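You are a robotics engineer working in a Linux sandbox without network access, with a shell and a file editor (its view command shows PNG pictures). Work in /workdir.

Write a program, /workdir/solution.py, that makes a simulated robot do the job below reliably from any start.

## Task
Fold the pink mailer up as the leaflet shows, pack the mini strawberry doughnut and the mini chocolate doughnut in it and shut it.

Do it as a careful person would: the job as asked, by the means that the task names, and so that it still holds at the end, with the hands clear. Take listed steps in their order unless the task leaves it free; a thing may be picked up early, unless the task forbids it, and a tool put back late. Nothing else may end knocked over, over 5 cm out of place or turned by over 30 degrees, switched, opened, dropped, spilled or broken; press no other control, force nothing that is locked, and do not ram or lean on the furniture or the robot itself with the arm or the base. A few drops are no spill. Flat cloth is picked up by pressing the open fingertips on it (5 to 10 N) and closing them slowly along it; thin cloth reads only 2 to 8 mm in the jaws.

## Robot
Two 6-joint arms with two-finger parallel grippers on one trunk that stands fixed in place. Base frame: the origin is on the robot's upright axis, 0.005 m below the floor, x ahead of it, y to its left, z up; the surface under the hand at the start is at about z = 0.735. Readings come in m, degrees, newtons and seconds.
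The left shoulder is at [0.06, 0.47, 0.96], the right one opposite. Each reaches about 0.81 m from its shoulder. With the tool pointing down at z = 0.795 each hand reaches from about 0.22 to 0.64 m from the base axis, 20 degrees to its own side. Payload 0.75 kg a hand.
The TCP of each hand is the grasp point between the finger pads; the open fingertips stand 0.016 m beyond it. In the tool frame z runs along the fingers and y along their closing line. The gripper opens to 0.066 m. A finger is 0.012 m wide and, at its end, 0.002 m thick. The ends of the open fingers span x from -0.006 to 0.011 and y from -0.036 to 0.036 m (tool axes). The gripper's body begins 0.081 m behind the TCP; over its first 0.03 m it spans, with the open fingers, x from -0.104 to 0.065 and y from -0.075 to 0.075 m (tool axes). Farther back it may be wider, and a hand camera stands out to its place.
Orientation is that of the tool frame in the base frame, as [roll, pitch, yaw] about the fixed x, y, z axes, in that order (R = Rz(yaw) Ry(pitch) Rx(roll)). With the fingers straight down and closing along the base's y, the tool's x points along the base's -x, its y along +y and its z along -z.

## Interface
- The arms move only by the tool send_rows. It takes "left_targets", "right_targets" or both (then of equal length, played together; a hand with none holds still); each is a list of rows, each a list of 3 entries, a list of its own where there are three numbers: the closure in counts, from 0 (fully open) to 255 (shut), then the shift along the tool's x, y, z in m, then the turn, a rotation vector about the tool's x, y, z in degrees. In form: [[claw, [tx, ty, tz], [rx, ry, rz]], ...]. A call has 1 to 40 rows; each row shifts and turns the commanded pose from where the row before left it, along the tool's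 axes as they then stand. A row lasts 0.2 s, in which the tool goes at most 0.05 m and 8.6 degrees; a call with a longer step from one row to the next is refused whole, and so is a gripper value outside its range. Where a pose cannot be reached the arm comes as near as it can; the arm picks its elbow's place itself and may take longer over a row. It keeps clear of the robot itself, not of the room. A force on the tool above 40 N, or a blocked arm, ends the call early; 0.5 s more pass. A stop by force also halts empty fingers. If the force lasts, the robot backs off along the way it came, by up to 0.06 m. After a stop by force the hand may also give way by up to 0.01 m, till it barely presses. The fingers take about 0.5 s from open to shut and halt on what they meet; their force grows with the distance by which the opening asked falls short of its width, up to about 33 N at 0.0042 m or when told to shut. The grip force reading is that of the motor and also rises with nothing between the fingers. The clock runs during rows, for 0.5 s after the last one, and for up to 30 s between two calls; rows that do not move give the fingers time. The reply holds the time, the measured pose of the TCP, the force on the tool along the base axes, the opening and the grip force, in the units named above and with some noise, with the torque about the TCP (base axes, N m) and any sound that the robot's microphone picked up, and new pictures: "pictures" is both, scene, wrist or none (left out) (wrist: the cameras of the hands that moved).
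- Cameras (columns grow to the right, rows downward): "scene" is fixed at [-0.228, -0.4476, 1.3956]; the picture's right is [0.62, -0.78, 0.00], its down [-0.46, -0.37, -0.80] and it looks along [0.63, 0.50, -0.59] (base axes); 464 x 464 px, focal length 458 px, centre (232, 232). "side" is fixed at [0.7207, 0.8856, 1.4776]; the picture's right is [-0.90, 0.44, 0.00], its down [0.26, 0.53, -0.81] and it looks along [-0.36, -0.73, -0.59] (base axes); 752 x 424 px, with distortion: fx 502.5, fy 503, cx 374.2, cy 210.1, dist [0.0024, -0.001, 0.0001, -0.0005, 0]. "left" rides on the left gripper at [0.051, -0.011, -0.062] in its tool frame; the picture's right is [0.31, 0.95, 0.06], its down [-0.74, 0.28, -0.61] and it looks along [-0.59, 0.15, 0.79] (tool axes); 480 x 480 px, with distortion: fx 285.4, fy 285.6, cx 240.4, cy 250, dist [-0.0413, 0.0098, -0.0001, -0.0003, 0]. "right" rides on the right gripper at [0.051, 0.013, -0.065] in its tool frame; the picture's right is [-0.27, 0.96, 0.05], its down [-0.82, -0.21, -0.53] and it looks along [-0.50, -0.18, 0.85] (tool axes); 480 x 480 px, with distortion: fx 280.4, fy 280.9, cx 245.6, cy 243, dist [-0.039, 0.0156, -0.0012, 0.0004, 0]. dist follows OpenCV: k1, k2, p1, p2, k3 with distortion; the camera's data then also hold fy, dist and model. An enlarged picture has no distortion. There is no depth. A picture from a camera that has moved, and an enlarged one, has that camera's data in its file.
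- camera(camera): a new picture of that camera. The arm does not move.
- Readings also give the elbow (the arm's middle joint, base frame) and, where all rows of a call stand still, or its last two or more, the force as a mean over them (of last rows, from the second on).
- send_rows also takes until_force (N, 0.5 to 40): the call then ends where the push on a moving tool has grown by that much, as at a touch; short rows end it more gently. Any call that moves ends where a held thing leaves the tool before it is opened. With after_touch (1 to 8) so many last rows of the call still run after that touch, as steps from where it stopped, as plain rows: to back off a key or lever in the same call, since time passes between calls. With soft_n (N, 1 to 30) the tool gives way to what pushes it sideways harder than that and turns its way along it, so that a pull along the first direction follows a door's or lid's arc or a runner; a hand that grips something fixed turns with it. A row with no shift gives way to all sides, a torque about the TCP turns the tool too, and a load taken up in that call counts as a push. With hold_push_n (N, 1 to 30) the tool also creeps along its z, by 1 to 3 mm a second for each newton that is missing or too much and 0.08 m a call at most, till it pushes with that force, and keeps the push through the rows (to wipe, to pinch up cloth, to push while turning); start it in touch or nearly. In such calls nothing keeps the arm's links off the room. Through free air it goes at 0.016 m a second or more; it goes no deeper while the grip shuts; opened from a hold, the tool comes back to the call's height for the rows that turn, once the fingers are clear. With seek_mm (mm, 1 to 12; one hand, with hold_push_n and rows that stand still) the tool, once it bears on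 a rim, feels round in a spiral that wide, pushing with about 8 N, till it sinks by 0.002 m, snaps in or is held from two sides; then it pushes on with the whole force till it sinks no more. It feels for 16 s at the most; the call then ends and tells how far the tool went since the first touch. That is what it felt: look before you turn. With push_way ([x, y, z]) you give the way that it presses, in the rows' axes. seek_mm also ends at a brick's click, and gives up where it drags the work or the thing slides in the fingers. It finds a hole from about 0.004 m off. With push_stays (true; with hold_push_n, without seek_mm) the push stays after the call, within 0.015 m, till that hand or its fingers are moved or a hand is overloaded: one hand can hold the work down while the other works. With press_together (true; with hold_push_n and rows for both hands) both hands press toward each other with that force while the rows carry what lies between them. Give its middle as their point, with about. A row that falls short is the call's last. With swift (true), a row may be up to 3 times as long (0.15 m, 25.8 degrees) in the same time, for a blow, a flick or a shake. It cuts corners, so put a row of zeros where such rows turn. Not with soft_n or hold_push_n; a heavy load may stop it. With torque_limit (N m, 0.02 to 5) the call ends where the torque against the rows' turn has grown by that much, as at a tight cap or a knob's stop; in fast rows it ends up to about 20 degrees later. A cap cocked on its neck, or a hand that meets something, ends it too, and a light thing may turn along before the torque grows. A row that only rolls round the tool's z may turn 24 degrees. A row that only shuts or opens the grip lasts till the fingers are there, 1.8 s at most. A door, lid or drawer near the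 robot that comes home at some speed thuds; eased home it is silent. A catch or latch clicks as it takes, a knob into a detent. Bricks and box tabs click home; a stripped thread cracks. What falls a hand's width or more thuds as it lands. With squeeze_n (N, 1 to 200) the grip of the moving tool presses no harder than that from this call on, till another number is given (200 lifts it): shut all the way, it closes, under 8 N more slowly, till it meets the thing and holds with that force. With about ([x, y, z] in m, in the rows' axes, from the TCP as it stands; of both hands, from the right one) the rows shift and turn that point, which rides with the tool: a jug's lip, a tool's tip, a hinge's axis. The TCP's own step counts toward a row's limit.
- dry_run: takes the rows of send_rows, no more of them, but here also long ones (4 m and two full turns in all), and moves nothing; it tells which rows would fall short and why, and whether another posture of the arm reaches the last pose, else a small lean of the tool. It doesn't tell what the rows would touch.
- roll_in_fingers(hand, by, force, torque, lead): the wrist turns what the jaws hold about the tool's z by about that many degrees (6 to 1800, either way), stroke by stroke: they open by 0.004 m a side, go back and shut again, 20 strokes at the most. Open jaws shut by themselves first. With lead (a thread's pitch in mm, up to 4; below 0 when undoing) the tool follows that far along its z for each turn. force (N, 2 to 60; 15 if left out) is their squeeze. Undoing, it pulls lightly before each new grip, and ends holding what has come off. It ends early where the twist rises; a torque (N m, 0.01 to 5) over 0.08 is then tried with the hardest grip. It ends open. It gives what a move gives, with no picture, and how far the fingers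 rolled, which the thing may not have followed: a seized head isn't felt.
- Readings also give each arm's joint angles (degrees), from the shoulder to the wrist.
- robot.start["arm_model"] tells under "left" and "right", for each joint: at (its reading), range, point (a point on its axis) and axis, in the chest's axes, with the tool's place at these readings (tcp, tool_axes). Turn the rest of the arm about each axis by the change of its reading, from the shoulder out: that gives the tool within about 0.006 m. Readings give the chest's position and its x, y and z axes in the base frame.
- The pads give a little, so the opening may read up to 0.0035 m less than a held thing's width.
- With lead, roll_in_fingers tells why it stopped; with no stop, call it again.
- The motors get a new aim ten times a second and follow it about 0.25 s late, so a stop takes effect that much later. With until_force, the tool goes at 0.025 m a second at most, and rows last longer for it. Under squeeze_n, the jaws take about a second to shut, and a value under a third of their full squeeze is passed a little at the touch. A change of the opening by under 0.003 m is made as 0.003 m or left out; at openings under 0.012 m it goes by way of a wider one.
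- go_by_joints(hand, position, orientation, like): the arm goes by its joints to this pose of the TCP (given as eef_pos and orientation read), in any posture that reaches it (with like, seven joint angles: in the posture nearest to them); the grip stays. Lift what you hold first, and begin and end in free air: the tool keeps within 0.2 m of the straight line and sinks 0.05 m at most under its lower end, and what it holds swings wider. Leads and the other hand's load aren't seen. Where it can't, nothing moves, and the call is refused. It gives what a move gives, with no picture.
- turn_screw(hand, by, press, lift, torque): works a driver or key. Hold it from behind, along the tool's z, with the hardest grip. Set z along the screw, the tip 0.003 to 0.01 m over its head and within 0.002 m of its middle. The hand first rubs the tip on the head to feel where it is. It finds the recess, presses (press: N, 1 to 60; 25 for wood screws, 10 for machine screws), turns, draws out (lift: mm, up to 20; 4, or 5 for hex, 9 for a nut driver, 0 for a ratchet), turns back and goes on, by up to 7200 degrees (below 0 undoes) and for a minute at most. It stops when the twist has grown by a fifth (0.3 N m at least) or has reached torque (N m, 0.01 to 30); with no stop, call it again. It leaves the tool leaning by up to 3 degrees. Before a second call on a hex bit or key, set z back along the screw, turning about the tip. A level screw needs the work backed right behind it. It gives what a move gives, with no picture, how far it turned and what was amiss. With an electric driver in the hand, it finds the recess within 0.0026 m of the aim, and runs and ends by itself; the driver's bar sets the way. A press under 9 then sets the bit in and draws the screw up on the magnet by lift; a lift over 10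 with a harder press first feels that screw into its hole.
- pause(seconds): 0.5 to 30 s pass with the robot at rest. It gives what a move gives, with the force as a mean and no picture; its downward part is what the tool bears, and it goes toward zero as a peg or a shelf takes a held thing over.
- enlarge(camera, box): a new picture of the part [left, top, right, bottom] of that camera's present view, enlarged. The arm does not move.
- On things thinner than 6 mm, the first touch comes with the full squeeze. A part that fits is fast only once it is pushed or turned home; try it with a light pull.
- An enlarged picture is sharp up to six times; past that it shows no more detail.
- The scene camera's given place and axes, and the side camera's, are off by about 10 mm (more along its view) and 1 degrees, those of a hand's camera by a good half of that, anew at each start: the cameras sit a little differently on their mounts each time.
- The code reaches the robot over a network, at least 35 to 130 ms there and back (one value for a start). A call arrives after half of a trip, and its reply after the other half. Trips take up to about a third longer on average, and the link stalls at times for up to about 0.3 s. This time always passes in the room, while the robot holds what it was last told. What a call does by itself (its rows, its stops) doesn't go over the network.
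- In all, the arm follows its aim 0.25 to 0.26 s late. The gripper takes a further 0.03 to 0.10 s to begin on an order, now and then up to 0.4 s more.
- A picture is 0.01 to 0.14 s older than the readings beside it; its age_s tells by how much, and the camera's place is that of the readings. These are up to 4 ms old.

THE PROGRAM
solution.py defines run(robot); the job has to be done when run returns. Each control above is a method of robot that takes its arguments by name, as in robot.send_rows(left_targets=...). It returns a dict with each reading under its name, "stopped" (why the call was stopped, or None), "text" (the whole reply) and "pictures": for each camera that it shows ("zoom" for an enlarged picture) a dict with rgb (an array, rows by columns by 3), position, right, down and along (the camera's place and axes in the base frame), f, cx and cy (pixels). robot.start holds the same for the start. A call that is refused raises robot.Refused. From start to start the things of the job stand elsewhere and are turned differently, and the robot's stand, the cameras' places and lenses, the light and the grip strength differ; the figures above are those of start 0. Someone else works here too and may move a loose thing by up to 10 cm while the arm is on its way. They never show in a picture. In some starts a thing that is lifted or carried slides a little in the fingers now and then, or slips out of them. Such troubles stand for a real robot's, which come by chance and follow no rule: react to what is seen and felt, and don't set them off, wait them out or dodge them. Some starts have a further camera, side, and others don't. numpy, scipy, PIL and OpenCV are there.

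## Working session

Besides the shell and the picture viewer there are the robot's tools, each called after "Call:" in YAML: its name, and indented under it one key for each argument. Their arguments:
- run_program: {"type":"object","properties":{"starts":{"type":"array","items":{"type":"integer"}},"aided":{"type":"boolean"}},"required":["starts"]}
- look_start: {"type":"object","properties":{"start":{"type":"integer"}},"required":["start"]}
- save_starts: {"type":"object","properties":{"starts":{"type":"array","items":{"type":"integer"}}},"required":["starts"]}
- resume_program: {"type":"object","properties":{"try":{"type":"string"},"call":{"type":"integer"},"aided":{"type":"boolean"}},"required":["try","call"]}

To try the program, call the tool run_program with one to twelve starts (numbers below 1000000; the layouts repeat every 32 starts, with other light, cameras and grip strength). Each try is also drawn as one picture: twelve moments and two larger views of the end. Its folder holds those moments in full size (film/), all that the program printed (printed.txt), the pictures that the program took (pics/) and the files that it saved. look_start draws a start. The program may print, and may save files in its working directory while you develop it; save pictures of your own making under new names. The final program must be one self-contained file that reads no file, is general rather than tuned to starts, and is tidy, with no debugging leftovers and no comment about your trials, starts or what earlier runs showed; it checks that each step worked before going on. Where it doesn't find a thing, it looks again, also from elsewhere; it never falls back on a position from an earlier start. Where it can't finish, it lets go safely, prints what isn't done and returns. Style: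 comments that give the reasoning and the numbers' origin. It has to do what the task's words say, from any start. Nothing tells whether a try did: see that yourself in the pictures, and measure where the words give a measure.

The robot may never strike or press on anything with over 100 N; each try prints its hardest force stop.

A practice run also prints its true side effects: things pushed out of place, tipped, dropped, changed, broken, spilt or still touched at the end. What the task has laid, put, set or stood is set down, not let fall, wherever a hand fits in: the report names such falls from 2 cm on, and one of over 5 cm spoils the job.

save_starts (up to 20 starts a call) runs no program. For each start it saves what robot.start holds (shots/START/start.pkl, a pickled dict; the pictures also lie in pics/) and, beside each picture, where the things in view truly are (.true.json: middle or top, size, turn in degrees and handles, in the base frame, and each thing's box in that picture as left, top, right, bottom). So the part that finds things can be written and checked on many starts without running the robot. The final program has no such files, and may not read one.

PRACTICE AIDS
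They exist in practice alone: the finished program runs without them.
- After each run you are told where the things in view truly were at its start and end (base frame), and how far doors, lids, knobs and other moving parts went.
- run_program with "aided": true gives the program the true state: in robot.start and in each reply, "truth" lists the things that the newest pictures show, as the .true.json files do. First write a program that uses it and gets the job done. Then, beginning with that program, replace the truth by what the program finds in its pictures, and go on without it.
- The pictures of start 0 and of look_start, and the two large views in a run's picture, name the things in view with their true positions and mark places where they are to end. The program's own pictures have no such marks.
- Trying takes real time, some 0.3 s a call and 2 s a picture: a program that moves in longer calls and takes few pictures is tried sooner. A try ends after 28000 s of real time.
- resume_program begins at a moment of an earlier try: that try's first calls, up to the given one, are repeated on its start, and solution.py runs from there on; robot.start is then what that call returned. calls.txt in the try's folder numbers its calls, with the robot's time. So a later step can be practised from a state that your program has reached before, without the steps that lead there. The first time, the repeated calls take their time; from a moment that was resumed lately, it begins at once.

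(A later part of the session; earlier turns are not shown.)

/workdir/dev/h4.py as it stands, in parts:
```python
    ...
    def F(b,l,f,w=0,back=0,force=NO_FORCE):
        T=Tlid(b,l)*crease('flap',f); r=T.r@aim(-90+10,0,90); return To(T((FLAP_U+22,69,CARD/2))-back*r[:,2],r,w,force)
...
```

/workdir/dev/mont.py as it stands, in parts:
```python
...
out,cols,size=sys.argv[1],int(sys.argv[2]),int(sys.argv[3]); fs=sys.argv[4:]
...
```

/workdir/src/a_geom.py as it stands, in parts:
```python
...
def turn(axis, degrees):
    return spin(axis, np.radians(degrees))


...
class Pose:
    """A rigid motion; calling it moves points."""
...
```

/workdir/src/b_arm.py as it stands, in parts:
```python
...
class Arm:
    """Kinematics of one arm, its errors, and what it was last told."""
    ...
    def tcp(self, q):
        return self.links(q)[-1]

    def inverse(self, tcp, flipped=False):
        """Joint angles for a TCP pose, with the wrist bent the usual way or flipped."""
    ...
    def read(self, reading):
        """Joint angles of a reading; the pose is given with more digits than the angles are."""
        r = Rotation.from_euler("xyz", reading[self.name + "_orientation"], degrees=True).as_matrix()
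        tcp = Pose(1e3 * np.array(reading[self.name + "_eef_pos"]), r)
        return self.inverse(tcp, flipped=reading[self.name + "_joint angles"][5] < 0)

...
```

```bash
cd /workdir && cat dev/hooks.py; echo ------; cat dev/mk; echo -----; cat dev/last; echo ----; cat dev/calfit.py; echo -----; cat dev/calmodel.py; ls dev runs | head -150
```

```text
# ================= DEV HOOKS
import pickle, traceback, copy
np.set_printoptions(suppress=True,linewidth=200,precision=1)
CAL={12:{1:([0.78,-0.39,0.41,-2.99,0.81,-0.48],[4.58,3.47,-0.12]),-1:([-0.25,0.29,-0.41,0.67,-0.06,-0.56],[-2.33,-0.58,-0.17]),'z':720.5},
     15:{1:([-0.41,-0.13,-0.48,0.66,-0.63,0.06],[-3.24,1.1,-2.51]),-1:([-0.48,-0.24,0.45,1.22,-0.29,0.6],[-0.18,-0.92,-0.69]),'z':737.8}}
TN={'front wall':'front','back wall':'back','lid':'lid','tuck flap':'flap'}
for _a,_s in(('left',1),('right',-1)):
    for _c,_d in(('front ear','front ear'),('back ear','back ear'),('outer wall','outer'),('wall top','top'),('inner wall','inner'),('lid wing','wing')): TN[_a+' '+_c]=(_d,_s)
def short(k): return k if isinstance(k,str) else 'LR'[k[1]<0]+{'front ear':'fe','back ear':'be','outer':'o','top':'t','inner':'i','wing':'w'}[k[0]]
_out=[]
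def log(*a):
    if not _out: _out.append(open('log.txt','w'))
    print(*a,file=_out[0],flush=True)
HAND_BOXES={'rail':((-27,23),(-75,75),(-127,-97)),'cam':((42,63),(-22,22),(-97,-77)),'brk':((-106,-62),(-25,25),(-160,-110)),'body':((-37,33),(-35,35),(-236,-127))}
def hand_cloud(w):
    P=[];N=[]
    for s in range(10,98,6):
        for a in(-1,0,1):
            for b in(-1,1):
                for t in(0,1): P.append((a*(5+.27*s),b*(w/2+t*min(2+.37*s,28)),-s)); N.append('fing%d'%s)
    for n,B in HAND_BOXES.items():
        g=np.stack(np.meshgrid(*[np.linspace(a,b,2+int(abs(b-a)/10)) for a,b in B]),-1).reshape(-1,3); P+=list(g); N+=[n]*len(g)
    return np.array(P,float),np.array(N)
def card_dist(m,P):
    out={}
    for n,T in m.panel_poses().items():
        L=T.inverse()(P); O=np.array(PANELS[n].outline,float); A=O[None]; D=np.roll(O,-1,0)[None]-A; d=L[:,None,:2]-A
        t=np.clip((d*D).sum(2)/(D*D).sum(2),0,1); e=np.linalg.norm(d-t[...,None]*D,axis=2).min(1)
        with np.errstate(all='ignore'): ins=(((d[...,1]<0)!=(d[...,1]<D[...,1]))&(d[...,0]<D[...,0]*d[...,1]/D[...,1])).sum(1)%2==1
        out[n]=np.hypot(e*~ins,L[:,2]-1.35)
    return out
class Proxy:
    def __init__(s,robot,n=0): s.r=robot; s.n=n; s.start=robot.start; s.Refused=robot.Refused; s.T={}; s.fresh=set(); s.take(robot.start)
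    def take(s,r):
        for t in r.get('truth') or []: s.T[t['name']]=t; s.fresh.add(t['name'])
    def __getattr__(s,k):
        f=getattr(s.r,k)
        def g(**kw):
            r=f(**kw); s.n+=1
            if k in('send_rows','go_by_joints'): s.fresh=set()
            if r.get('pictures'): s.take(r)
            ex=[l for l in r['text'].split('\n') if l and not l.startswith(('t:','left_','right_','chest','left joints','right joints','stops so far'))] if k=='send_rows' else []
            if ex: log('  >>#%d'%s.n,' / '.join(ex)[:200])
            return r
        return g
def true_state(px,m):
    T=px.T; b=T['pink mailer']; A=[(0,0)];B=[b['centre'][:2]]
    for n,k in TN.items():
        t=T.get('pink mailer '+n)
        if t and 'pink mailer '+n in px.fresh: m.angles[k]=t['now']
    z=Mailer((0,0,0),0); z.angles=m.angles; PP=z.panel_poses(); A=[];B=[]
    for n,k in TN.items():
        if 'pink mailer '+n in px.fresh and (isinstance(k,str) or k[0] in('outer','top','inner')): A.append(PP[k]((*PANELS[k].pivot,1.35))[:2]); B.append(T['pink mailer '+n]['pivot'][:2])
    if 'pink mailer' in px.fresh: A.append((0,0)); B.append(b['centre'][:2])
    A=np.array(A);B=np.array(B)*1e3; y0=b['yaw']+90
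    x=least_squares(lambda x:np.r_[(A@turn(Z,x[2])[:2,:2].T+x[:2]-B).ravel(),(x[2]-y0)*('pink mailer' in px.fresh)],[*m.centre[:2],y0]).x
    m.centre[:2]=x[:2]; m.yaw=x[2]
def fmt(m,px=None,prev=None):
    return '(%.1f %.1f %.1f)'%(*m.centre[:2],m.yaw)+(' tilt%d'%px.T['pink mailer']['tilt'] if px and px.T['pink mailer']['tilt'] else '')+' '+' '.join('%s=%.0f'%(short(k),v) for k,v in m.angles.items() if abs(v-(prev[k] if prev else 0))>=1.5)
class Dev:
    """mixin: truth instead of vision"""
    def truth(s):
        px=s.rig.robot
        if not hasattr(s,'tm'): s.tm=copy.deepcopy(s.mailer); s.shown=dict.fromkeys(PANELS,0.)
        if getattr(px,'mock',0): return s.mailer
        if not px.fresh:
            for c in s.fixed: px.camera(camera=c)
        true_state(px,s.tm); return s.tm
    def note(s,tag,*hands,zoom=None):
        m=s.truth(); px=s.rig.robot
        if getattr(px,'mock',0): return
        log('%s#%d'%(tag,px.n),*['%s e%s w%.1f'%(h.measured().p.round(),(h.measured().p-h.pose().p).round(),h.width()) for h in hands],'|',fmt(m,px,s.shown))
        s.shown.update({k:v for k,v in m.angles.items() if abs(v-s.shown[k])>=1.5})
        if zoom: s.zoom(*([] if zoom==1 else zoom))
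    def zoom(s,cams=('scene','side'),at=(0,0,60),hw=190):
        if getattr(s.rig.robot,'mock',0): return
        for cn in cams:
            if cn not in s.fixed: continue
            cam=s.fixed[cn]; d=s.mailer.frame()(at)/1e3-cam['position']; z=d@cam['along']
            c=np.array([d@cam['right']/z*cam['f']+cam['cx'],d@cam['down']/z*cam['f']+cam['cy']]); w=hw/1e3/z*cam['f']; H,W=cam['rgb'].shape[:2]
            s.rig.robot.enlarge(camera=cn,box=[max(0,c[0]-w),max(0,c[1]-w),min(W,c[0]+w),min(H,c[1]+w)])
    def see(s,*a,**k):
        m=s.truth(); s.mailer.centre=m.centre.copy(); s.mailer.yaw=m.yaw; s.mailer.angles=dict(m.angles)
    def save(s,name):
        px=s.rig.robot
        if getattr(px,'mock',0): return
        rd=s.rig.reading; s.rig.robot=None; s.rig.reading={k:v for k,v in rd.items() if k!='pictures'}
        d=dict(s.__dict__); d['rig']={k:dict(a.__dict__,now=tuple(a.now)) for k,a in s.rig.arms.items()}
        for k in('mailer','tm'):
            if k in d: d[k]=d[k].__dict__
        pickle.dump((d,px.n,px.T),open(name+'.pkl','wb')); s.rig.robot=px; log('SAVED',name,px.n)
def make_job(robot,start,state=None):
    J=type('J',(Dev,Job),{}); s=J.__new__(J); mock=type(robot).__name__=='Mock'
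    px=robot if mock else Proxy(robot); px.mock=mock; s.rig=Rig(px)
    if state:
        d,px.n,px.T=pickle.load(open('/workdir/runs/'+state+'.pkl','rb')); px.fresh=set()
        for k,a in d.pop('rig').items(): s.rig.arms[k].__dict__.update(a,now=Step(*a['now']))
        for k in('mailer','tm'):
            if k in d: m=Mailer((0,0,0),0); m.__dict__.update(d[k]); d[k]=m
        s.__dict__.update(d)
    else:
        s.fixed={k:v for k,v in robot.start['pictures'].items() if k in('scene','side')}
        s.mailer=Mailer((350,-19,CAL[start]['z']),5); s.see()
        for k,a in s.rig.arms.items(): a.q_error=np.radians(CAL[start][k][0]); a.base_error=vec(*CAL[start][k][1]); s.rig.sync(a)
    play=s.rig.play; last={a:a.now.q for a in s.rig.arms.values()}
    def checked(paths,**kw):
        import sys
        f=sys._getframe(1); free=f.f_code.co_name!='move'
        while f.f_code.co_name in('move','travel','shift','checked_sync'): f=f.f_back
        tag='%s:%d'%(f.f_code.co_name,f.f_lineno); bad={}
        def worst(k,v,info):
            if k not in bad or v<bad[k][0]: bad[k]=(v,info)
        for arm,path in paths.items():
            o=s.rig.arms[-arm.side]; ob=o.tip(o.now.q).inverse()
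            for st in path[::-2]:
                P,N=hand_cloud(st.width); W=arm.tip(st.q)(P); z=W[:,2]-s.mailer.centre[2]; z[:36]=99
                if z.min()<4: worst('table',z.min(),N[z.argmin()])
                d=np.maximum(W[:,0]-168,W[:,2]-833)
                if d.min()<15: worst('platform',d.min(),N[d.argmin()])
                if abs(st.q[4])<.2: worst('singular',abs(np.degrees(st.q[4])),'')
                k=P[:,2]<(-20 if free else -70); k&=free|~np.char.startswith(N,'fing')
                for n,d in card_dist(s.mailer,W[k]).items():
                    if d.min()<6 and (free or short(n) in('lid','flap','Lw','Rw')): worst('card',d.min(),short(n)+'/'+N[k][d.argmin()])
                L=ob(W)
                for n,B in HAND_BOXES.items():
                    B=np.array(B); d=np.maximum(B[:,0]-L,L-B[:,1]).max(1)
                    if d.min()<8 and o not in paths: worst('hands',d.min(),N[d.argmin()]+'/'+n)
        for arm,path in paths.items(): last[arm]=path[-1].q
        for k,(v,i) in bad.items(): log('!!',tag,arm.name,k,'%.0f'%v,i)
        if not kw.pop('dry',0): return play(paths,**kw)
    s.rig.play=checked
    sync=s.rig.sync
    def checked_sync(arm):
        q0=last.get(arm,arm.now.q)
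        if q0[4]*arm.now.q[4]<0: checked({arm:[Step(q,arm.now.width,0) for q in np.linspace(q0,arm.now.q,21) if abs(q[4])>.2]},dry=1)
        last[arm]=arm.now.q; return sync(arm)
    s.rig.sync=checked_sync
    return s
def dev_run(fn,robot,start,state=None):
    try: fn(make_job(robot,start,state))
    except Exception as e: log(' < '.join('%s:%d'%(f.name,f.lineno) for f in traceback.extract_tb(e.__traceback__)[:0:-1]),repr(e))
------
#!/bin/sh
# stdin = experiment; builds solution.py and dry-runs it on a mock
cd /workdir; cat src/[a-y]_*.py dev/hooks.py - > solution.py; python3 dev/mock.py
-----
#!/bin/sh
d=$(ls -d /workdir/runs/* | sort -V | tail -1); echo $d; sed 's/  */ /g; s/\[ /[/g; s/ \]/]/g; s/\. / /g; s/\.\]/]/g' $d/log.txt
ls $d/pics/*zoom.png >/dev/null 2>&1 && python3 /workdir/dev/mont.py /workdir/pics/m.png ${1:-4} ${2:-400} $d/pics/*zoom.png; true
----
exec(open('dev/kin.py').read()); exec(open('dev/lib1.py').read())
import sys
from scipy.optimize import least_squares
from scipy.ndimage import map_coordinates, gaussian_filter1d
np.set_printoptions(suppress=True,linewidth=200,precision=1)
half=[(-107.5,0),(-109.1,5.8),(-113,9.6),(-118.4,11.2),(-118.4,90),(-116.5,91),(-115.4,108.8),(-100.7,133.7),(-55,133.7),(-50.9,129.3),(-49.2,129.3),(-49.2,165.3),(-45,165.5),(-44.8,181),(-42,240.7),(-10.4,240.7),(-8.1,243.8),(8.1,243.8),(10.4,240.7),(42,240.7),(44.8,181),(45,165.5),(49.2,165.3),(49.2,129.3),(50.9,129.3),(55,133.7),(100.7,133.7),(115.4,108.8),(116.7,91),(119.7,89.7),(119.7,83),(122,83),(122.8,93),(126,103.5),(130,111),(139.5,124.7),(148,134),(160.3,144.5),(181.8,144.6),(204.6,83),(211.3,82.5),(211.5,78),(253.5,77.9),(261.2,76.4),(268.5,72),(274,64),(275.8,55)]
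OUT=np.array(half+[(u,-v) for u,v in half[:0:-1]])/1000
pts=[];tan=[]
for a,b in zip(OUT,np.roll(OUT,-1,0)):
    L=np.linalg.norm(b-a); n=int(L/0.004)
    for i in range(n): pts.append([*(a+(b-a)*(i+.5)/n),0.0014]); tan.append([*((b-a)/L),0])
pts=np.array(pts);tan=np.array(tan); nor=np.stack([-tan[:,1],tan[:,0],tan[:,2]],1)
def project(c,Rc,pc,P):
    d=(P-pc)@Rc; z=np.maximum(d[:,2],1e-3); x=d[:,0]/z;y=d[:,1]/z; k=c.get('dist',np.zeros(5)); r=np.minimum(x*x+y*y,4); g=1+k[0]*r+k[1]*r*r
    return np.stack([(x*g+2*k[2]*x*y+k[3]*(r+2*x*x))*c['f']+c['cx']-.5,(y*g+k[2]*(r+2*y*y)+2*k[3]*x*y)*c.get('fy',c['f'])+c['cy']-.5],1)
def fit(c,C,Rm):
    im=cv2.GaussianBlur(c['rgb'].astype('f4'),(0,0),0.8)+4
    mag=np.log(im[...,0]*im[...,2]/im[...,1]**2); dark=cv2.dilate((im.max(2)<48).astype('u1'),np.ones((5,5)))
    pink=((mag>0.1)&(im[...,0]>70)).astype('f4')
    R0=np.column_stack([c['right'],c['down'],c['along']]); p0=c['position']
    P=C+pts@Rm.T; N=nor@Rm.T
    pose=lambda x:(Rot.from_rotvec(x[3:]).as_matrix()@R0,p0+x[:3])
    x=np.zeros(6)
    for rad in(45,35,25,15,8,4,3,3):
        p=project(c,*pose(x),P); t=project(c,*pose(x),P+tan@Rm.T*1e-3)-p; n=np.stack([t[:,1],-t[:,0]],1); n/=np.linalg.norm(n,axis=1)[:,None]
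        n*=np.sign(((project(c,*pose(x),P+N*1e-3)-p)*n).sum(1))[:,None]
        s=np.arange(-rad-2,rad+2.1,.25); S=p[:,None]+n[:,None]*s[None,:,None]
        src=pink if rad>5 else np.log(im[...,2])*0+im[...,2]/100
        pf=map_coordinates(src,[S[...,1],S[...,0]],order=1,mode='nearest'); g=-gaussian_filter1d(pf,4,axis=1,order=1)
        k=np.argmax(g*(1-0.3*np.abs(s)/rad*(rad>5)),1); i=np.arange(len(k)); T=S[i,k]
        ok=(g[i,k]>(0.05 if rad>5 else 0.012))&(T.min(1)>3)&(T.max(1)<476)
        T2=T+n*6; ok&=map_coordinates(dark,[T2[:,1],T2[:,0]],order=0,mode='nearest')==0
        f=lambda x:np.r_[((project(c,*pose(x),P[ok])-T[ok])*n[ok]).sum(1),x[:3]/0.01*(rad>5)*rad/5,x[3:]/0.1*(rad>5)]
        r=least_squares(f,x,loss='cauchy',f_scale=rad/6); x=r.x
    cov=np.linalg.inv(r.jac.T@r.jac)*0.3**2
    return pose(x),x,ok.sum(),np.median(np.abs(r.fun)),np.sqrt(np.diag(cov)),(P[ok],T[ok],n[ok])
if __name__=='__main__':
  for run in sys.argv[1:]:
    st,log=pickle.load(open(f'runs/{run}/cal.pkl','rb'))
    TT={t['name']:t for t in st['truth']}; m=TT['pink mailer']
    d=np.array(TT['pink mailer left inner wall']['handles'][0])-TT['pink mailer right inner wall']['handles'][0]
    C=np.array(m['centre']); Rm=Rz(np.arctan2(-d[0],d[1])); res=[]
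    for h,q0,q,r in log:
        if h not in r['pictures']: continue
        c=r['pictures'][h]; (Rc,pc),x,n,e,sd,obs=fit(c,C,Rm)
        res.append((h,q0,q,q_meas(h,r),{k:v for k,v in c.items() if k!='rgb'},Rc,pc,n,e,sd,obs))
        tcp=np.array(r[h+'_eef_pos']); dt=pc+Rot.from_rotvec(x[3:]).apply(tcp-c['position'])-tcp
        if len(res)%3==0: print(h,np.degrees(q).round(),'dtcp',dt*1e3,'rot',np.degrees(x[3:]),n,'%.2f'%e,sd[:3]*1e3)
    pickle.dump(res,open(f'runs/{run}/fit.pkl','wb'))
-----
exec(open('dev/kin.py').read()); exec(open('dev/lib1.py').read())
import sys
from scipy.optimize import least_squares
np.set_printoptions(suppress=True,linewidth=200,precision=2)
def chain(h,q):
    A=[];O=[]
    R=Rz(q[0]); s=shoulder(h); A+=[R[:,2],R[:,1]]; O+=[s,s]
    R=R@Ry(q[1]); e=s+R@UP; A.append(R[:,1]);O.append(e); c1=s+R@[0.02,0,0.226]
    R=R@Ry(q[2]); w=e+R[:,2]*L2; A.append(R[:,2]);O.append(w); c2=e+R[:,2]*.106; c3=e+R[:,2]*.251
    R=R@Rz(q[3]); A.append(R[:,1]);O.append(w)
    R=R@Ry(q[4]); A.append(R[:,2]);O.append(w); c4=w+R[:,2]*.07
    R=R@Rz(q[5]); c5=w+R@[-0.025,0,0.11]
    return A,O,[(0.79,c1,1),(0.32,c2,2),(0.41,c3,3),(0.2,c4,4),(0.6,c5,5)]
def grav(h,q):
    A,O,M=chain(h,q)
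    return np.array([sum(np.cross(c-O[j],[0,0,-9.81*m])@A[j] for m,c,k in M if k>=j) for j in range(6)])
for run in sys.argv[1:]:
  res=pickle.load(open(f'runs/{run}/fit.pkl','rb'))
  for H in HANDS:
    D=[r for r in res if r[0]==H and r[7]>120]
    G=[grav(H,r[3]) for r in D]
    def f(x,use):
        out=[]
        for r,g in zip(D,G):
            h,q0,qc,q,c,Rc,pc=r[:7]
            p,R=fk(h,q); Rm=R.T@np.column_stack([c['right'],c['down'],c['along']]); pm=R.T@(c['position']-p)
            qq=q+np.radians(x[:6]+use[0]*x[12:18]*g+use[1]*x[18:24]*np.tanh(g/0.02)+use[2]*x[24:30]*np.tanh((qc-q0)/0.02))
            p,R=fk(h,qq); p=p+use[3]*x[30:33]/1e3
            p=p+R@(pm+x[6:9]/1e3); R=R@Rot.from_rotvec(x[9:12],degrees=True).as_matrix()@Rm
            if use[4]: R=Rot.from_rotvec(x[33:36],degrees=True).as_matrix()@R
            out.append(np.r_[(p-pc)*1e3,Rot.from_matrix(R@Rc.T).as_rotvec(degrees=True)*3])
        return np.r_[np.ravel(out),x*0.1]
    print(run,H,len(D))
    for use in([0,0,0,0,0],[0,0,0,1,0],[0,0,0,1,1],[1,0,0,1,0],[0,1,0,1,0],[1,1,1,1,0],[1,1,1,1,1]):
        r=least_squares(f,np.zeros(36),args=(use,),loss='soft_l1'); e=r.fun[:-36].reshape(-1,6)
        print(' ',use,np.median(np.abs(e),0)*1.48, r.x[np.abs(r.x)>1e-6] if use in([0,0,0,0,0],[1,1,1,1,0],[0,0,0,1,1]) else '')
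dev:
band.py
calfit.py
calmodel.py
e1.py
e2.py
e3.py
e4.py
geom0.py
h1.py
h2.py
h3.py
h4.py
hooks.py
kin.py
last
lib0.py
lib1.py
lib2.py
mk
mock.py
mont.py
outline.py
q.py
top.py
x.py

runs:
003_start0
004_start12
005_start12
005_start15
006_start12
006_start15
007_start12
008_start12
009_start12
010_start12
010_start15
011_start12
012_start12
013_start12
014_start12
015_start12
016_start12
017_start12
018_start12
019_start12
020_start12
021_start12
022_start12
023_start12
024_start12
025_start12
026_start12
027_start12
028_start12
029_start12
030_start12
031_start12
032_start12
033_start12
034_start12
035_start12
036_start12
037_start12
038_start12
039_start12
040_start12
041_start12
042_start12
043_start12
044_start12
045_start12
046_start12
047_start12
048_start12
049_start12
050_start12
051_start12
```

```bash
cd /workdir && cat dev/mock.py dev/q.py dev/top.py dev/mont.py; ls runs/051_start12 runs/051_start12/film; python3 -c "
import json
d=json.load(open('shots/0/pics/000_scene.true.json'))
for t in d['things']: print(t)
" | cut -c1-400; ls shots/0/pics
```

```text
import os,pickle,numpy as np
os.chdir('/tmp'); exec(open('/workdir/solution.py').read())
class Mock:
    start=pickle.load(open('/workdir/shots/12/start.pkl','rb')); Refused=RuntimeError
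    def send_rows(s,**kw):
        for k in('left_targets','right_targets'):
            for r in kw.get(k,[]):
                if np.linalg.norm(r[1])>.05 or np.linalg.norm(r[2])>8.6: raise RuntimeError('long row %s'%r)
        return s.start
    def go_by_joints(s,**kw): return s.start
import sys; _out.append(sys.stdout); run(Mock())
import sys,glob
for f in sorted(glob.glob('/workdir/src/[a-y]_*.py'))+['/workdir/dev/hooks.py']: exec(open(f).read())
_st=pickle.load(open('/workdir/shots/12/start.pkl','rb')); ARMS={1:Arm('left',_st),-1:Arm('right',_st)}
SN={short(k):k for k in PANELS}
def M(**a):
    m=Mailer((0,0,0),0)
    for k,v in a.items():
        for n in ([k] if k in SN else ['L'+k,'R'+k]): m.angles[SN[n]]=v
    return m
def Q(p,r,m,w=0,side=1,finger=0,skip=22,xc=350,tag='',n=4,flip=False):
    p=vec(*p)-r[:,1]*finger*w/2; P,N=hand_cloud(w); k=P[:,2]<-skip; W=Pose(p,r)(P[k]); N=N[k]
    D={short(n):d for n,d in card_dist(m,W).items()}; D['table']=W[:,2]; D['plat']=np.maximum(W[:,0]+xc-168,W[:,2]-113)
    a=ARMS[side]; q=a.inverse(Pose(p+(xc,0,720),r)*Pose(-FINGERTIP),flip)
    print(tag,p.round(),np.degrees(q).round(),' '.join('%s/%s:%.0f'%(n,N[d.argmin()],d.min()) for n,d in sorted(D.items(),key=lambda x:x[1].min())[:n]))
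import pickle,json,sys,numpy as np,cv2
def proj(c,P):
    d=(P-c['position'])@np.column_stack([c['right'],c['down'],c['along']]); z=np.maximum(d[...,2],1e-3)
    return (d[...,0]/z*c['f']+c['cx']).astype('f4'),(d[...,1]/z*c['f']+c['cy']).astype('f4')
T=[]
for s in range(32):
    st=pickle.load(open(f'shots/{s}/start.pkl','rb')); P=st['pictures']
    th={}
    for cn in P:
        for t in json.load(open(f'shots/{s}/pics/000_{cn}.true.json'))['things']: th[t['name']]=t
    m=th['pink mailer']; zt=m['foot_top_z'][0]
    X,Y=np.meshgrid(np.arange(.85,.05,-.004),np.arange(.7,-.7,-.004),indexing='ij'); W=np.stack([X,Y,X*0+zt],-1)
    c=P.get('side') or P['scene']
    im=cv2.remap(c['rgb'],*proj(c,W),cv2.INTER_LINEAR)
    for x in(.168,.5,.6): cv2.line(im,(0,int((.85-x)/.004)),(350,int((.85-x)/.004)),(0,255,255),1)
    cv2.line(im,(175,0),(175,200),(0,255,255),1)
    for n,t in th.items():
        if 'dough' in n: cv2.circle(im,(int((.7-t['centre'][1])/.004),int((.85-t['centre'][0])/.004)),7,(0,255,0),1)
    cv2.putText(im,str(s),(3,18),0,.7,(255,255,0),2); T.append(im)
cv2.imwrite('pics/top.png',np.vstack([np.hstack(T[i:i+4]) for i in range(0,32,4)])[...,::-1])
import sys,glob
from PIL import Image, ImageDraw
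# usage: mont.py out cols size files...
out,cols,size=sys.argv[1],int(sys.argv[2]),int(sys.argv[3]); fs=sys.argv[4:]
ims=[Image.open(f).convert('RGB') for f in fs]
h=max(int(size*i.height/i.width) for i in ims)
rows=(len(ims)+cols-1)//cols
M=Image.new('RGB',(cols*size,rows*h))
for k,(i,f) in enumerate(zip(ims,fs)):
    i=i.resize((size,int(size*i.height/i.width)),Image.LANCZOS); ImageDraw.Draw(i).text((3,3),f.split('/')[-1],fill=(255,255,0))
    M.paste(i,(k%cols*size,k//cols*h))
M.save(out)
runs/051_start12:
calls.txt
film
film.png
log.txt
pics
printed.txt
solution.py
tucked.pkl

runs/051_start12/film:
00_637s.png
01_707s.png
02_746s.png
03_758s.png
04_768s.png
05_778s.png
06_779s.png
07_792s.png
08_801s.png
09_823s.png
10_830s.png
11_836s.png
{'name': 'pink mailer', 'centre': [0.35, -0.071, 0.736], 'size': [0.186, 0.095, 0.003], 'yaw': -124.0, 'tilt': 0, 'foot_top_z': [0.735, 0.738], 'box': [222, 252, 299, 323]}
{'name': 'mini strawberry doughnut', 'centre': [0.587, 0.073, 0.749], 'size': [0.051, 0.051, 0.029], 'yaw': 103.0, 'tilt': 0, 'foot_top_z': [0.735, 0.764], 'box': [257, 196, 275, 214]}
{'name': 'pink mailer inside', 'top': [0.353, -0.073, 0.738], 'size': [0.142, 0.068], 'yaw': -124.0}
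{'name': 'mini chocolate doughnut', 'centre': [0.308, -0.31, 0.749], 'size': [0.051, 0.051, 0.029], 'yaw': -119.0, 'tilt': 0, 'foot_top_z': [0.735, 0.764], 'box': [341, 339, 375, 365]}
{'name': 'pink mailer right lid wing', 'centre': [0.425, -0.252, 0.736], 'handles': [[0.416, -0.279, 0.736]], 'moves': 'turns', 'axis': [-0.83, 0.56, 0.0], 'pivot': [0.439, -0.23, 0.736], 'now': 0.0, 'shut_open': [90.0, 0.0], 'box': [331, 289, 375, 317]}
{'name': 'pink mailer right back ear', 'centre': [0.355, -0.208, 0.736], 'handles': [[0.344, -0.218, 0.736]], 'moves': 'turns', 'axis': [-0.83, 0.56, 0.0], 'pivot': [0.369, -0.192, 0.736], 'now': 0.0, 'shut_open': [90.0, 0.0], 'box': [300, 302, 335, 326]}
{'name': 'pink mailer lid', 'centre': [0.486, -0.163, 0.736], 'moves': 'turns', 'axis': [-0.56, -0.83, 0.0], 'pivot': [0.448, -0.137, 0.736], 'now': -0.0, 'shut_open': [90.0, 0.0], 'box': [295, 241, 371, 299]}
{'name': 'pink mailer back wall', 'centre': [0.419, -0.117, 0.736], 'moves': 'turns', 'axis': [-0.56, -0.83, 0.0], 'pivot': [0.389, -0.097, 0.736], 'now': -0.0, 'shut_open': [90.0, 0.0], 'box': [264, 246, 332, 310]}
{'name': 'pink mailer right outer wall', 'centre': [0.278, -0.178, 0.736], 'moves': 'turns', 'axis': [-0.83, 0.56, 0.0], 'pivot': [0.298, -0.148, 0.736], 'now': -0.0, 'shut_open': [90.0, 0.0], 'box': [252, 311, 317, 347]}
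{'name': 'pink mailer right wall top', 'centre': [0.256, -0.21, 0.736], 'moves': 'turns', 'axis': [-0.83, 0.56, 0.0], 'pivot': [0.258, -0.207, 0.736], 'now': -0.0, 'shut_open': [90.0, 0.0], 'box': [286, 339, 316, 349]}
{'name': 'pink mailer tuck flap', 'centre': [0.551, -0.206, 0.736], 'handles': [[0.571, -0.22, 0.736]], 'moves': 'turns', 'axis': [-0.56, -0.83, 0.0], 'pivot': [0.524, -0.188, 0.736], 'now': -0.0, 'shut_open': [90.0, 0.0], 'box': [333, 238, 392, 287]}
{'name': 'pink mailer right inner wall', 'centre': [0.235, -0.242, 0.736], 'handles': [[0.22, -0.264, 0.736]], 'moves': 'turns', 'axis': [-0.83, 0.56, 0.0], 'pivot': [0.254, -0.213, 0.736], 'now': -0.0, 'shut_open': [90.0, 0.0], 'box': [290, 342, 333, 375]}
{'name': 'pink mailer right front ear', 'centre': [0.22, -0.117, 0.736], 'handles': [[0.215, -0.131, 0.736]], 'moves': 'turns', 'axis': [-0.83, 0.56, 0.0], 'pivot': [0.23, -0.099, 0.736], 'now': -0.0, 'shut_open': [90.0, 0.0]}
{'name': 'pink mailer left lid wing', 'centre': [0.545, -0.073, 0.736], 'handles': [[0.568, -0.054, 0.736]], 'moves': 'turns', 'axis': [0.83, -0.56, 0.0], 'pivot': [0.531, -0.094, 0.736], 'now': 0.0, 'shut_open': [90.0, 0.0], 'box': [294, 228, 328, 248]}
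{'name': 'pink mailer left back ear', 'centre': [0.479, -0.025, 0.736], 'handles': [[0.484, -0.01, 0.736]], 'moves': 'turns', 'axis': [0.83, -0.56, 0.0], 'pivot': [0.47, -0.043, 0.736], 'now': 0.0, 'shut_open': [90.0, 0.0], 'box': [259, 237, 292, 252]}
{'name': 'pink mailer front wall', 'centre': [0.281, -0.025, 0.736], 'moves': 'turns', 'axis': [0.56, 0.83, 0.0], 'pivot': [0.31, -0.044, 0.736], 'now': -0.0, 'shut_open': [90.0, 0.0], 'box': [191, 261, 252, 323]}
000_left.json
000_left.png
000_left.true.json
000_right.json
000_right.png
000_right.true.json
000_scene.json
000_scene.png
000_scene.true.json
000_side.json
000_side.png
000_side.true.json
```

```bash
cd /workdir && python3 dev/mont.py pics/m.png 6 310 $(for i in $(seq 0 17); do echo shots/$i/pics/000_scene.png; done)
```

```text
(no output)
```

View /workdir/pics/m.png

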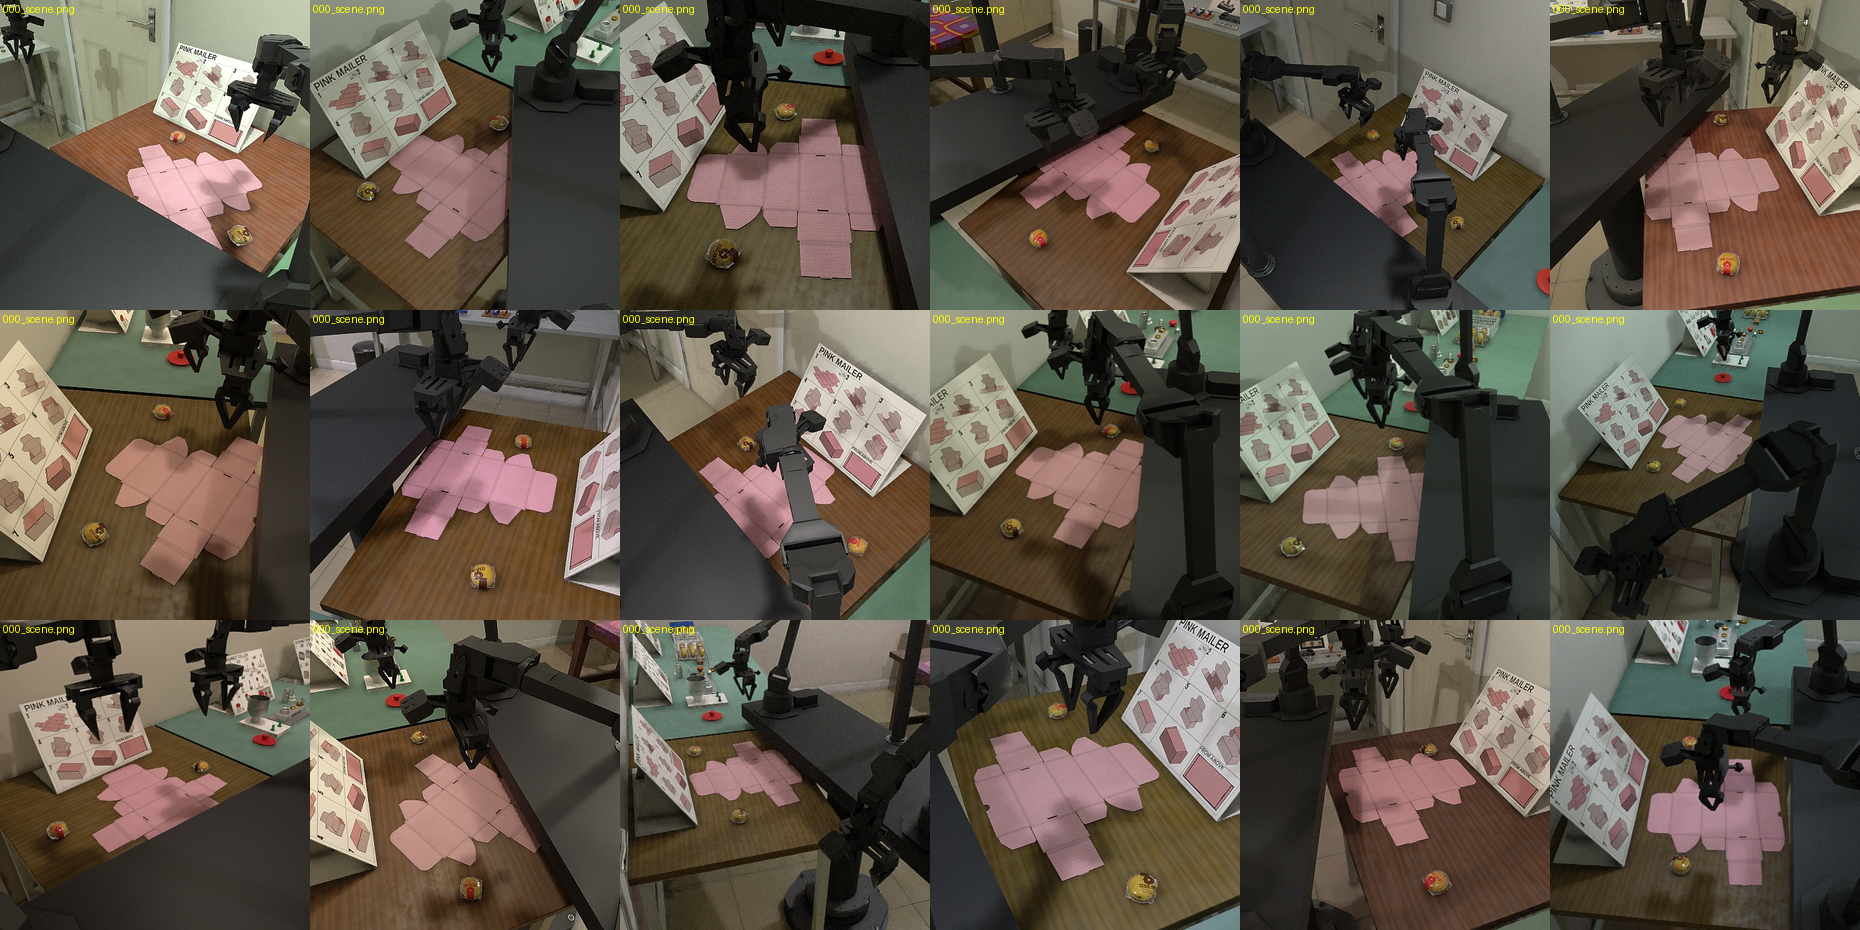

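```bash
cd /workdir && cat > /tmp/a.py <<'E'
import pickle,json,glob,sys
for f in sorted(glob.glob('/workdir/src/[a-c]_*.py')): exec(open(f).read())
np.set_printoptions(suppress=True,linewidth=200,precision=2)
st=pickle.load(open('shots/0/start.pkl','rb')); print({k:v for k,v in st['pictures']['left'].items() if k!='rgb'}, repr(st['pictures']['left']['position'].tolist()),st['pictures']['left']['right'].tolist())
for s in range(32):
    st=pickle.load(open(f'shots/{s}/start.pkl','rb')); th={}
    for cn in st['pictures']:
        for t in json.load(open(f'shots/{s}/pics/000_{cn}.true.json'))['things']: th[t['name']]=t
    m=th['pink mailer']; F=Pose(1e3*np.array(m['centre']),turn(Z,m['yaw']+90)); out=[]
    for cn in('left','right'):
        c=st['pictures'][cn]
        def samp(P):
            d=(F(P)/1e3-c['position'])@np.column_stack([c['right'],c['down'],c['along']]); p=(d[:,:2]/d[:,2:]*c['f']+(c['cx'],c['cy'])).astype(int); k=(p.min(1)>0)&(p.max(1)<479)&(d[:,2]>0); return c['rgb'][p[k,1],p[k,0]]
        g=np.array([(u,v,0) for u in range(-90,240,10) for v in range(-50,51,10)]); a=samp(g); a=a[a.max(1)>60]
        g=np.array([(u,v*k,0) for u in range(90,240,10) for v in range(180,240,10) for k in(1,-1)]); b=samp(g); b=b[b.max(1)>40]
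        A=Arm(cn,st); T=A.tcp(A.now.q).inverse()*Pose(1e3*c['position'],np.column_stack([c['right'],c['down'],c['along']]))
        out.append('%s %s %s f%d'%(np.median(a,0).astype(int) if len(a)>20 else '-',np.median(b,0).astype(int) if len(b)>10 else '-',T.r[:,2],c['f']))
    print(s,*out,sep=' | ')
E
python3 /tmp/a.py | sed 's/  */ /g'; python3 dev/mont.py pics/m.png 4 400 shots/{5,16,13,9}/pics/000_{left,right}.png runs/051_start12/pics/*zoom.png
```

```text
{'position': array([0.33, 0.64, 1.05]), 'right': array([-0.32, 0.95, -0.07]), 'down': array([0.76, 0.29, 0.58]), 'along': array([ 0.57, 0.13, -0.81]), 'f': 285.4, 'cx': 240.4, 'cy': 250.0, 'fy': 285.6, 'dist': array([-0.04, 0.01, -0. , -0. , 0. ]), 'model': 'radial', 'age_s': 0.092} [0.3256, 0.64, 1.0466] [-0.316, 0.9465, -0.0652]
0 | - - [-0.59 0.15 0.79] f285 | [214 164 182] [150 115 105] [-0.5 -0.18 0.84] f280
1 | - - [-0.52 0.09 0.85] f301 | [170 132 129] [80 56 35] [-0.51 -0.18 0.84] f305
2 | [140 101 101] [93 81 43] [-0.56 0.15 0.82] f296 | [200 141 137] [115 93 53] [-0.51 -0.16 0.84] f294
3 | [159 126 121] [66 52 27] [-0.59 0.21 0.78] f268 | [166 135 140] [88 76 54] [-0.64 -0.1 0.76] f290
4 | [176 139 154] [73 63 39] [-0.56 0.1 0.82] f326 | [220 157 157] [106 87 56] [-0.53 -0.14 0.84] f276
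5 | [194 139 136] - [-0.62 0.1 0.78] f305 | [199 151 146] [137 93 73] [-0.62 -0.19 0.76] f261
6 | [195 143 135] [92 70 37] [-0.51 0.14 0.85] f260 | [187 139 128] [103 84 58] [-0.54 -0.08 0.84] f297
7 | [218 164 179] [92 69 46] [-0.63 0.12 0.76] f272 | [167 137 145] [82 70 46] [-0.57 -0.11 0.81] f314
8 | [201 158 165] [94 73 52] [-0.64 0.11 0.76] f317 | [177 124 127] [95 63 33] [-0.61 -0.14 0.78] f324
9 | [183 131 127] [81 54 32] [-0.62 0.14 0.78] f306 | [171 127 117] [65 49 28] [-0.49 -0.19 0.85] f323
10 | [162 119 121] [76 54 35] [-0.64 0.12 0.76] f322 | [155 125 127] [77 66 41] [-0.5 -0.18 0.85] f312
11 | - - [-0.62 0.23 0.75] f280 | [197 141 150] [99 76 55] [-0.53 -0.2 0.82] f318
12 | [169 128 115] [100 81 43] [-0.52 0.21 0.83] f334 | [183 139 127] [93 79 39] [-0.57 -0.11 0.81] f344
13 | [178 133 127] [80 55 26] [-0.62 0.23 0.75] f296 | - [111 72 42] [-0.58 -0.17 0.8 ] f321
14 | - - [-0.51 0.18 0.84] f313 | [204 158 153] [110 89 48] [-0.63 -0.13 0.76] f256
15 | [171 137 131] [83 72 39] [-0.62 0.2 0.76] f300 | [170 143 161] [98 90 65] [-0.59 -0.1 0.8 ] f305
16 | [189 143 140] [72 53 39] [-0.53 0.09 0.84] f342 | [160 137 145] [77 68 58] [-0.58 -0.14 0.8 ] f331
17 | [165 135 143] [66 56 36] [-0.52 0.09 0.85] f296 | [204 144 161] [94 70 44] [-0.62 -0.19 0.76] f316
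18 | [182 139 138] [85 68 38] [-0.6 0.14 0.79] f280 | [175 132 138] [69 53 29] [-0.55 -0.15 0.82] f304
19 | [184 137 141] [109 84 64] [-0.56 0.08 0.83] f320 | [156 112 115] [93 68 51] [-0.62 -0.17 0.77] f259
20 | [171 120 131] [82 56 52] [-0.56 0.18 0.81] f271 | - - [-0.57 -0.17 0.81] f285
21 | [159 125 126] [70 60 34] [-0.53 0.19 0.82] f309 | [168 132 124] [84 74 44] [-0.53 -0.07 0.85] f273
22 | [168 126 126] [76 61 38] [-0.57 0.14 0.81] f282 | - [78 64 41] [-0.61 -0.19 0.77] f305
23 | [203 149 161] [117 79 71] [-0.57 0.18 0.8 ] f277 | [168 132 135] [105 82 74] [-0.58 -0.21 0.79] f318
24 | [153 113 108] [93 66 35] [-0.5 0.19 0.85] f274 | [168 119 114] [114 79 44] [-0.56 -0.16 0.82] f282
25 | [143 102 104] [81 67 38] [-0.55 0.15 0.82] f299 | [91 63 64] [57 45 24] [-0.62 -0.1 0.78] f298
26 | [191 134 144] [76 53 29] [-0.53 0.11 0.84] f289 | [162 129 122] [76 63 37] [-0.51 -0.15 0.85] f306
27 | [178 135 124] [96 75 44] [-0.57 0.19 0.8 ] f306 | [161 120 115] [95 80 55] [-0.53 -0.13 0.83] f262
28 | [170 118 103] [103 54 33] [-0.61 0.17 0.78] f303 | [157 120 115] [97 63 46] [-0.62 -0.23 0.75] f281
29 | [164 130 125] [91 67 40] [-0.5 0.18 0.85] f262 | [185 134 128] [102 71 45] [-0.56 -0.12 0.82] f270
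30 | [177 137 151] [80 66 42] [-0.53 0.15 0.83] f282 | [167 131 135] [65 56 34] [-0.62 -0.14 0.77] f322
31 | [153 117 107] [93 76 26] [-0.63 0.13 0.77] f318 | [188 136 122] [110 84 26] [-0.61 -0.22 0.76] f311
```

View /workdir/pics/m.png

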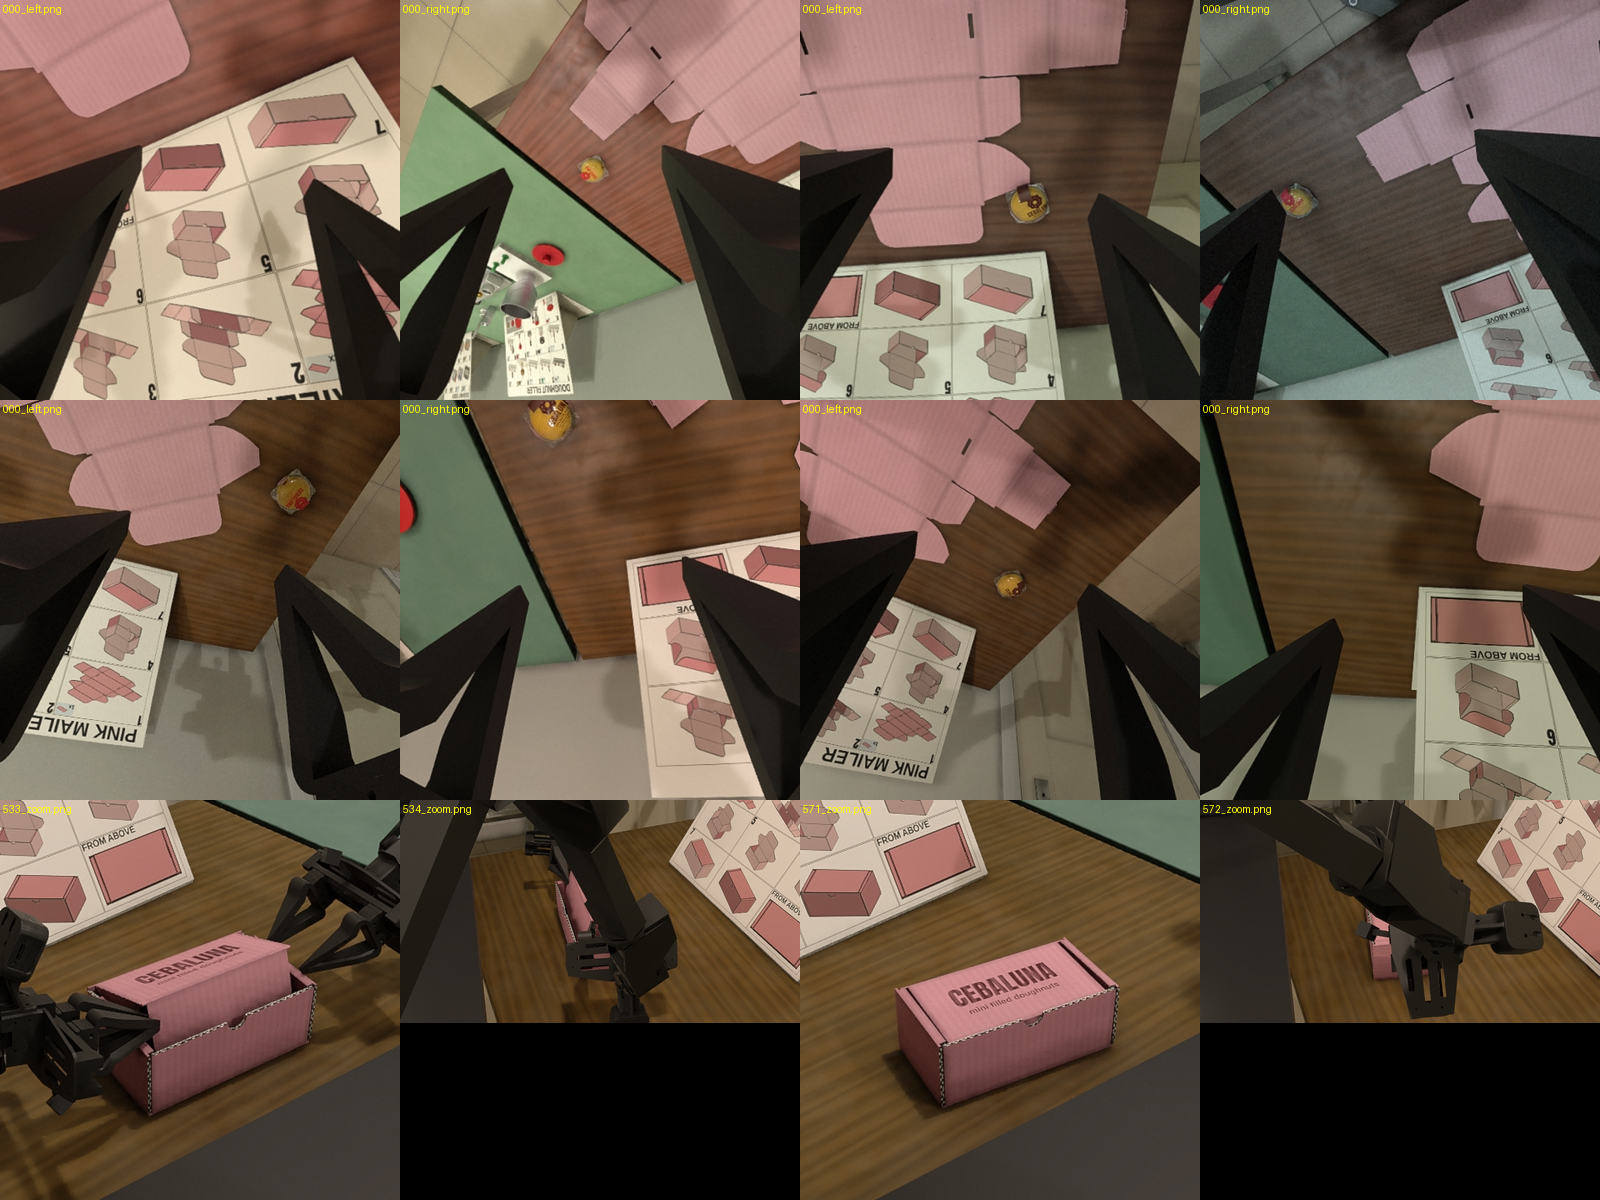

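```bash
cd /workdir && cat > /tmp/a.py <<'E'
import pickle,json,glob,sys
for f in sorted(glob.glob('/workdir/src/[a-c]_*.py')): exec(open(f).read())
np.set_printoptions(suppress=True,linewidth=200,precision=0)
names=set(); L={}
for s in range(32):
    st=pickle.load(open(f'shots/{s}/start.pkl','rb')); th={}
    for cn in st['pictures']:
        for t in json.load(open(f'shots/{s}/pics/000_{cn}.true.json'))['things']: th[t['name']]=t
    m=th['pink mailer']; F=Pose(1e3*np.array(m['centre']),turn(Z,m['yaw']+90)); names|={n for n in th if 'pink mailer' not in n}; L[s]=th
    print(s,F.p[:2].astype(int),int(m['yaw']+90),*[F.inverse()(1e3*np.array(t['centre']))[:2].astype(int) for n,t in sorted(th.items()) if 'doughnut' in n and 'mini' in n])
print(names); pickle.dump(L,open('dev/layouts.pkl','wb'))
E
python3 /tmp/a.py | sed 's/  */ /g' | paste - - ; python3 dev/top.py
```

```text
0 [350 -71] -34 [ 98 -221] [115 251]	1 [ 270 -129] -33 [224 194] [ 103 -258]
2 [271 -44] -1 [177 208] [ 84 -252]	3 [233 80] 8 [128 219] [ 123 -295]
4 [300 21] -10 [ 164 -316] [173 247]	5 [275 15] 35 [175 321] [ 68 -295]
6 [280 17] -19 [160 241] [ 271 -199]	7 [278 76] 6 [ 164 -302] [154 191]
8 [291 38] 8 [142 209] [ 97 -291]	9 [274 -39] -17 [149 266] [ 90 -246]
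10 [242 -35] 14 [293 171] [ -31 -306]	11 [353 -76] -25 [118 254] [ 316 -145]
12 [350 -19] 5 [ 80 -241] [109 307]	13 [266 -44] 29 [ -59 -335] [225 189]
14 [ 274 -198] -5 [183 250] [ 208 -230]	15 [348 -14] -4 [ 74 -319] [158 274]
16 [341 99] 13 [205 141] [ 4 -374]	17 [315 110] 8 [171 187] [ 165 -310]
18 [ 320 -154] -9 [ 50 283] [ 104 -228]	19 [285 27] 6 [242 180] [ 119 -306]
20 [348 -13] 23 [ 176 -301] [ 73 266]	21 [250 77] -1 [124 180] [ 177 -219]
22 [275 -93] -17 [ 107 -220] [ 85 211]	23 [231 -11] -9 [ 52 300] [ 136 -284]
24 [252 43] 2 [208 188] [ 101 -278]	25 [289 -44] -35 [ 10 268] [ 267 -105]
26 [337 201] -5 [ 175 -272] [109 204]	27 [306 -38] -15 [113 238] [ 262 -236]
28 [ 379 -125] -10 [ 186 -171] [ 86 243]	29 [ 302 -149] -5 [280 238] [ 239 -285]
30 [295 -91] -11 [153 219] [ 220 -304]	31 [281 -32] 21 [259 224] [ -11 -281]
{'mini chocolate doughnut', 'leaflet', 'hopper lid', 'mini strawberry doughnut'}	
```

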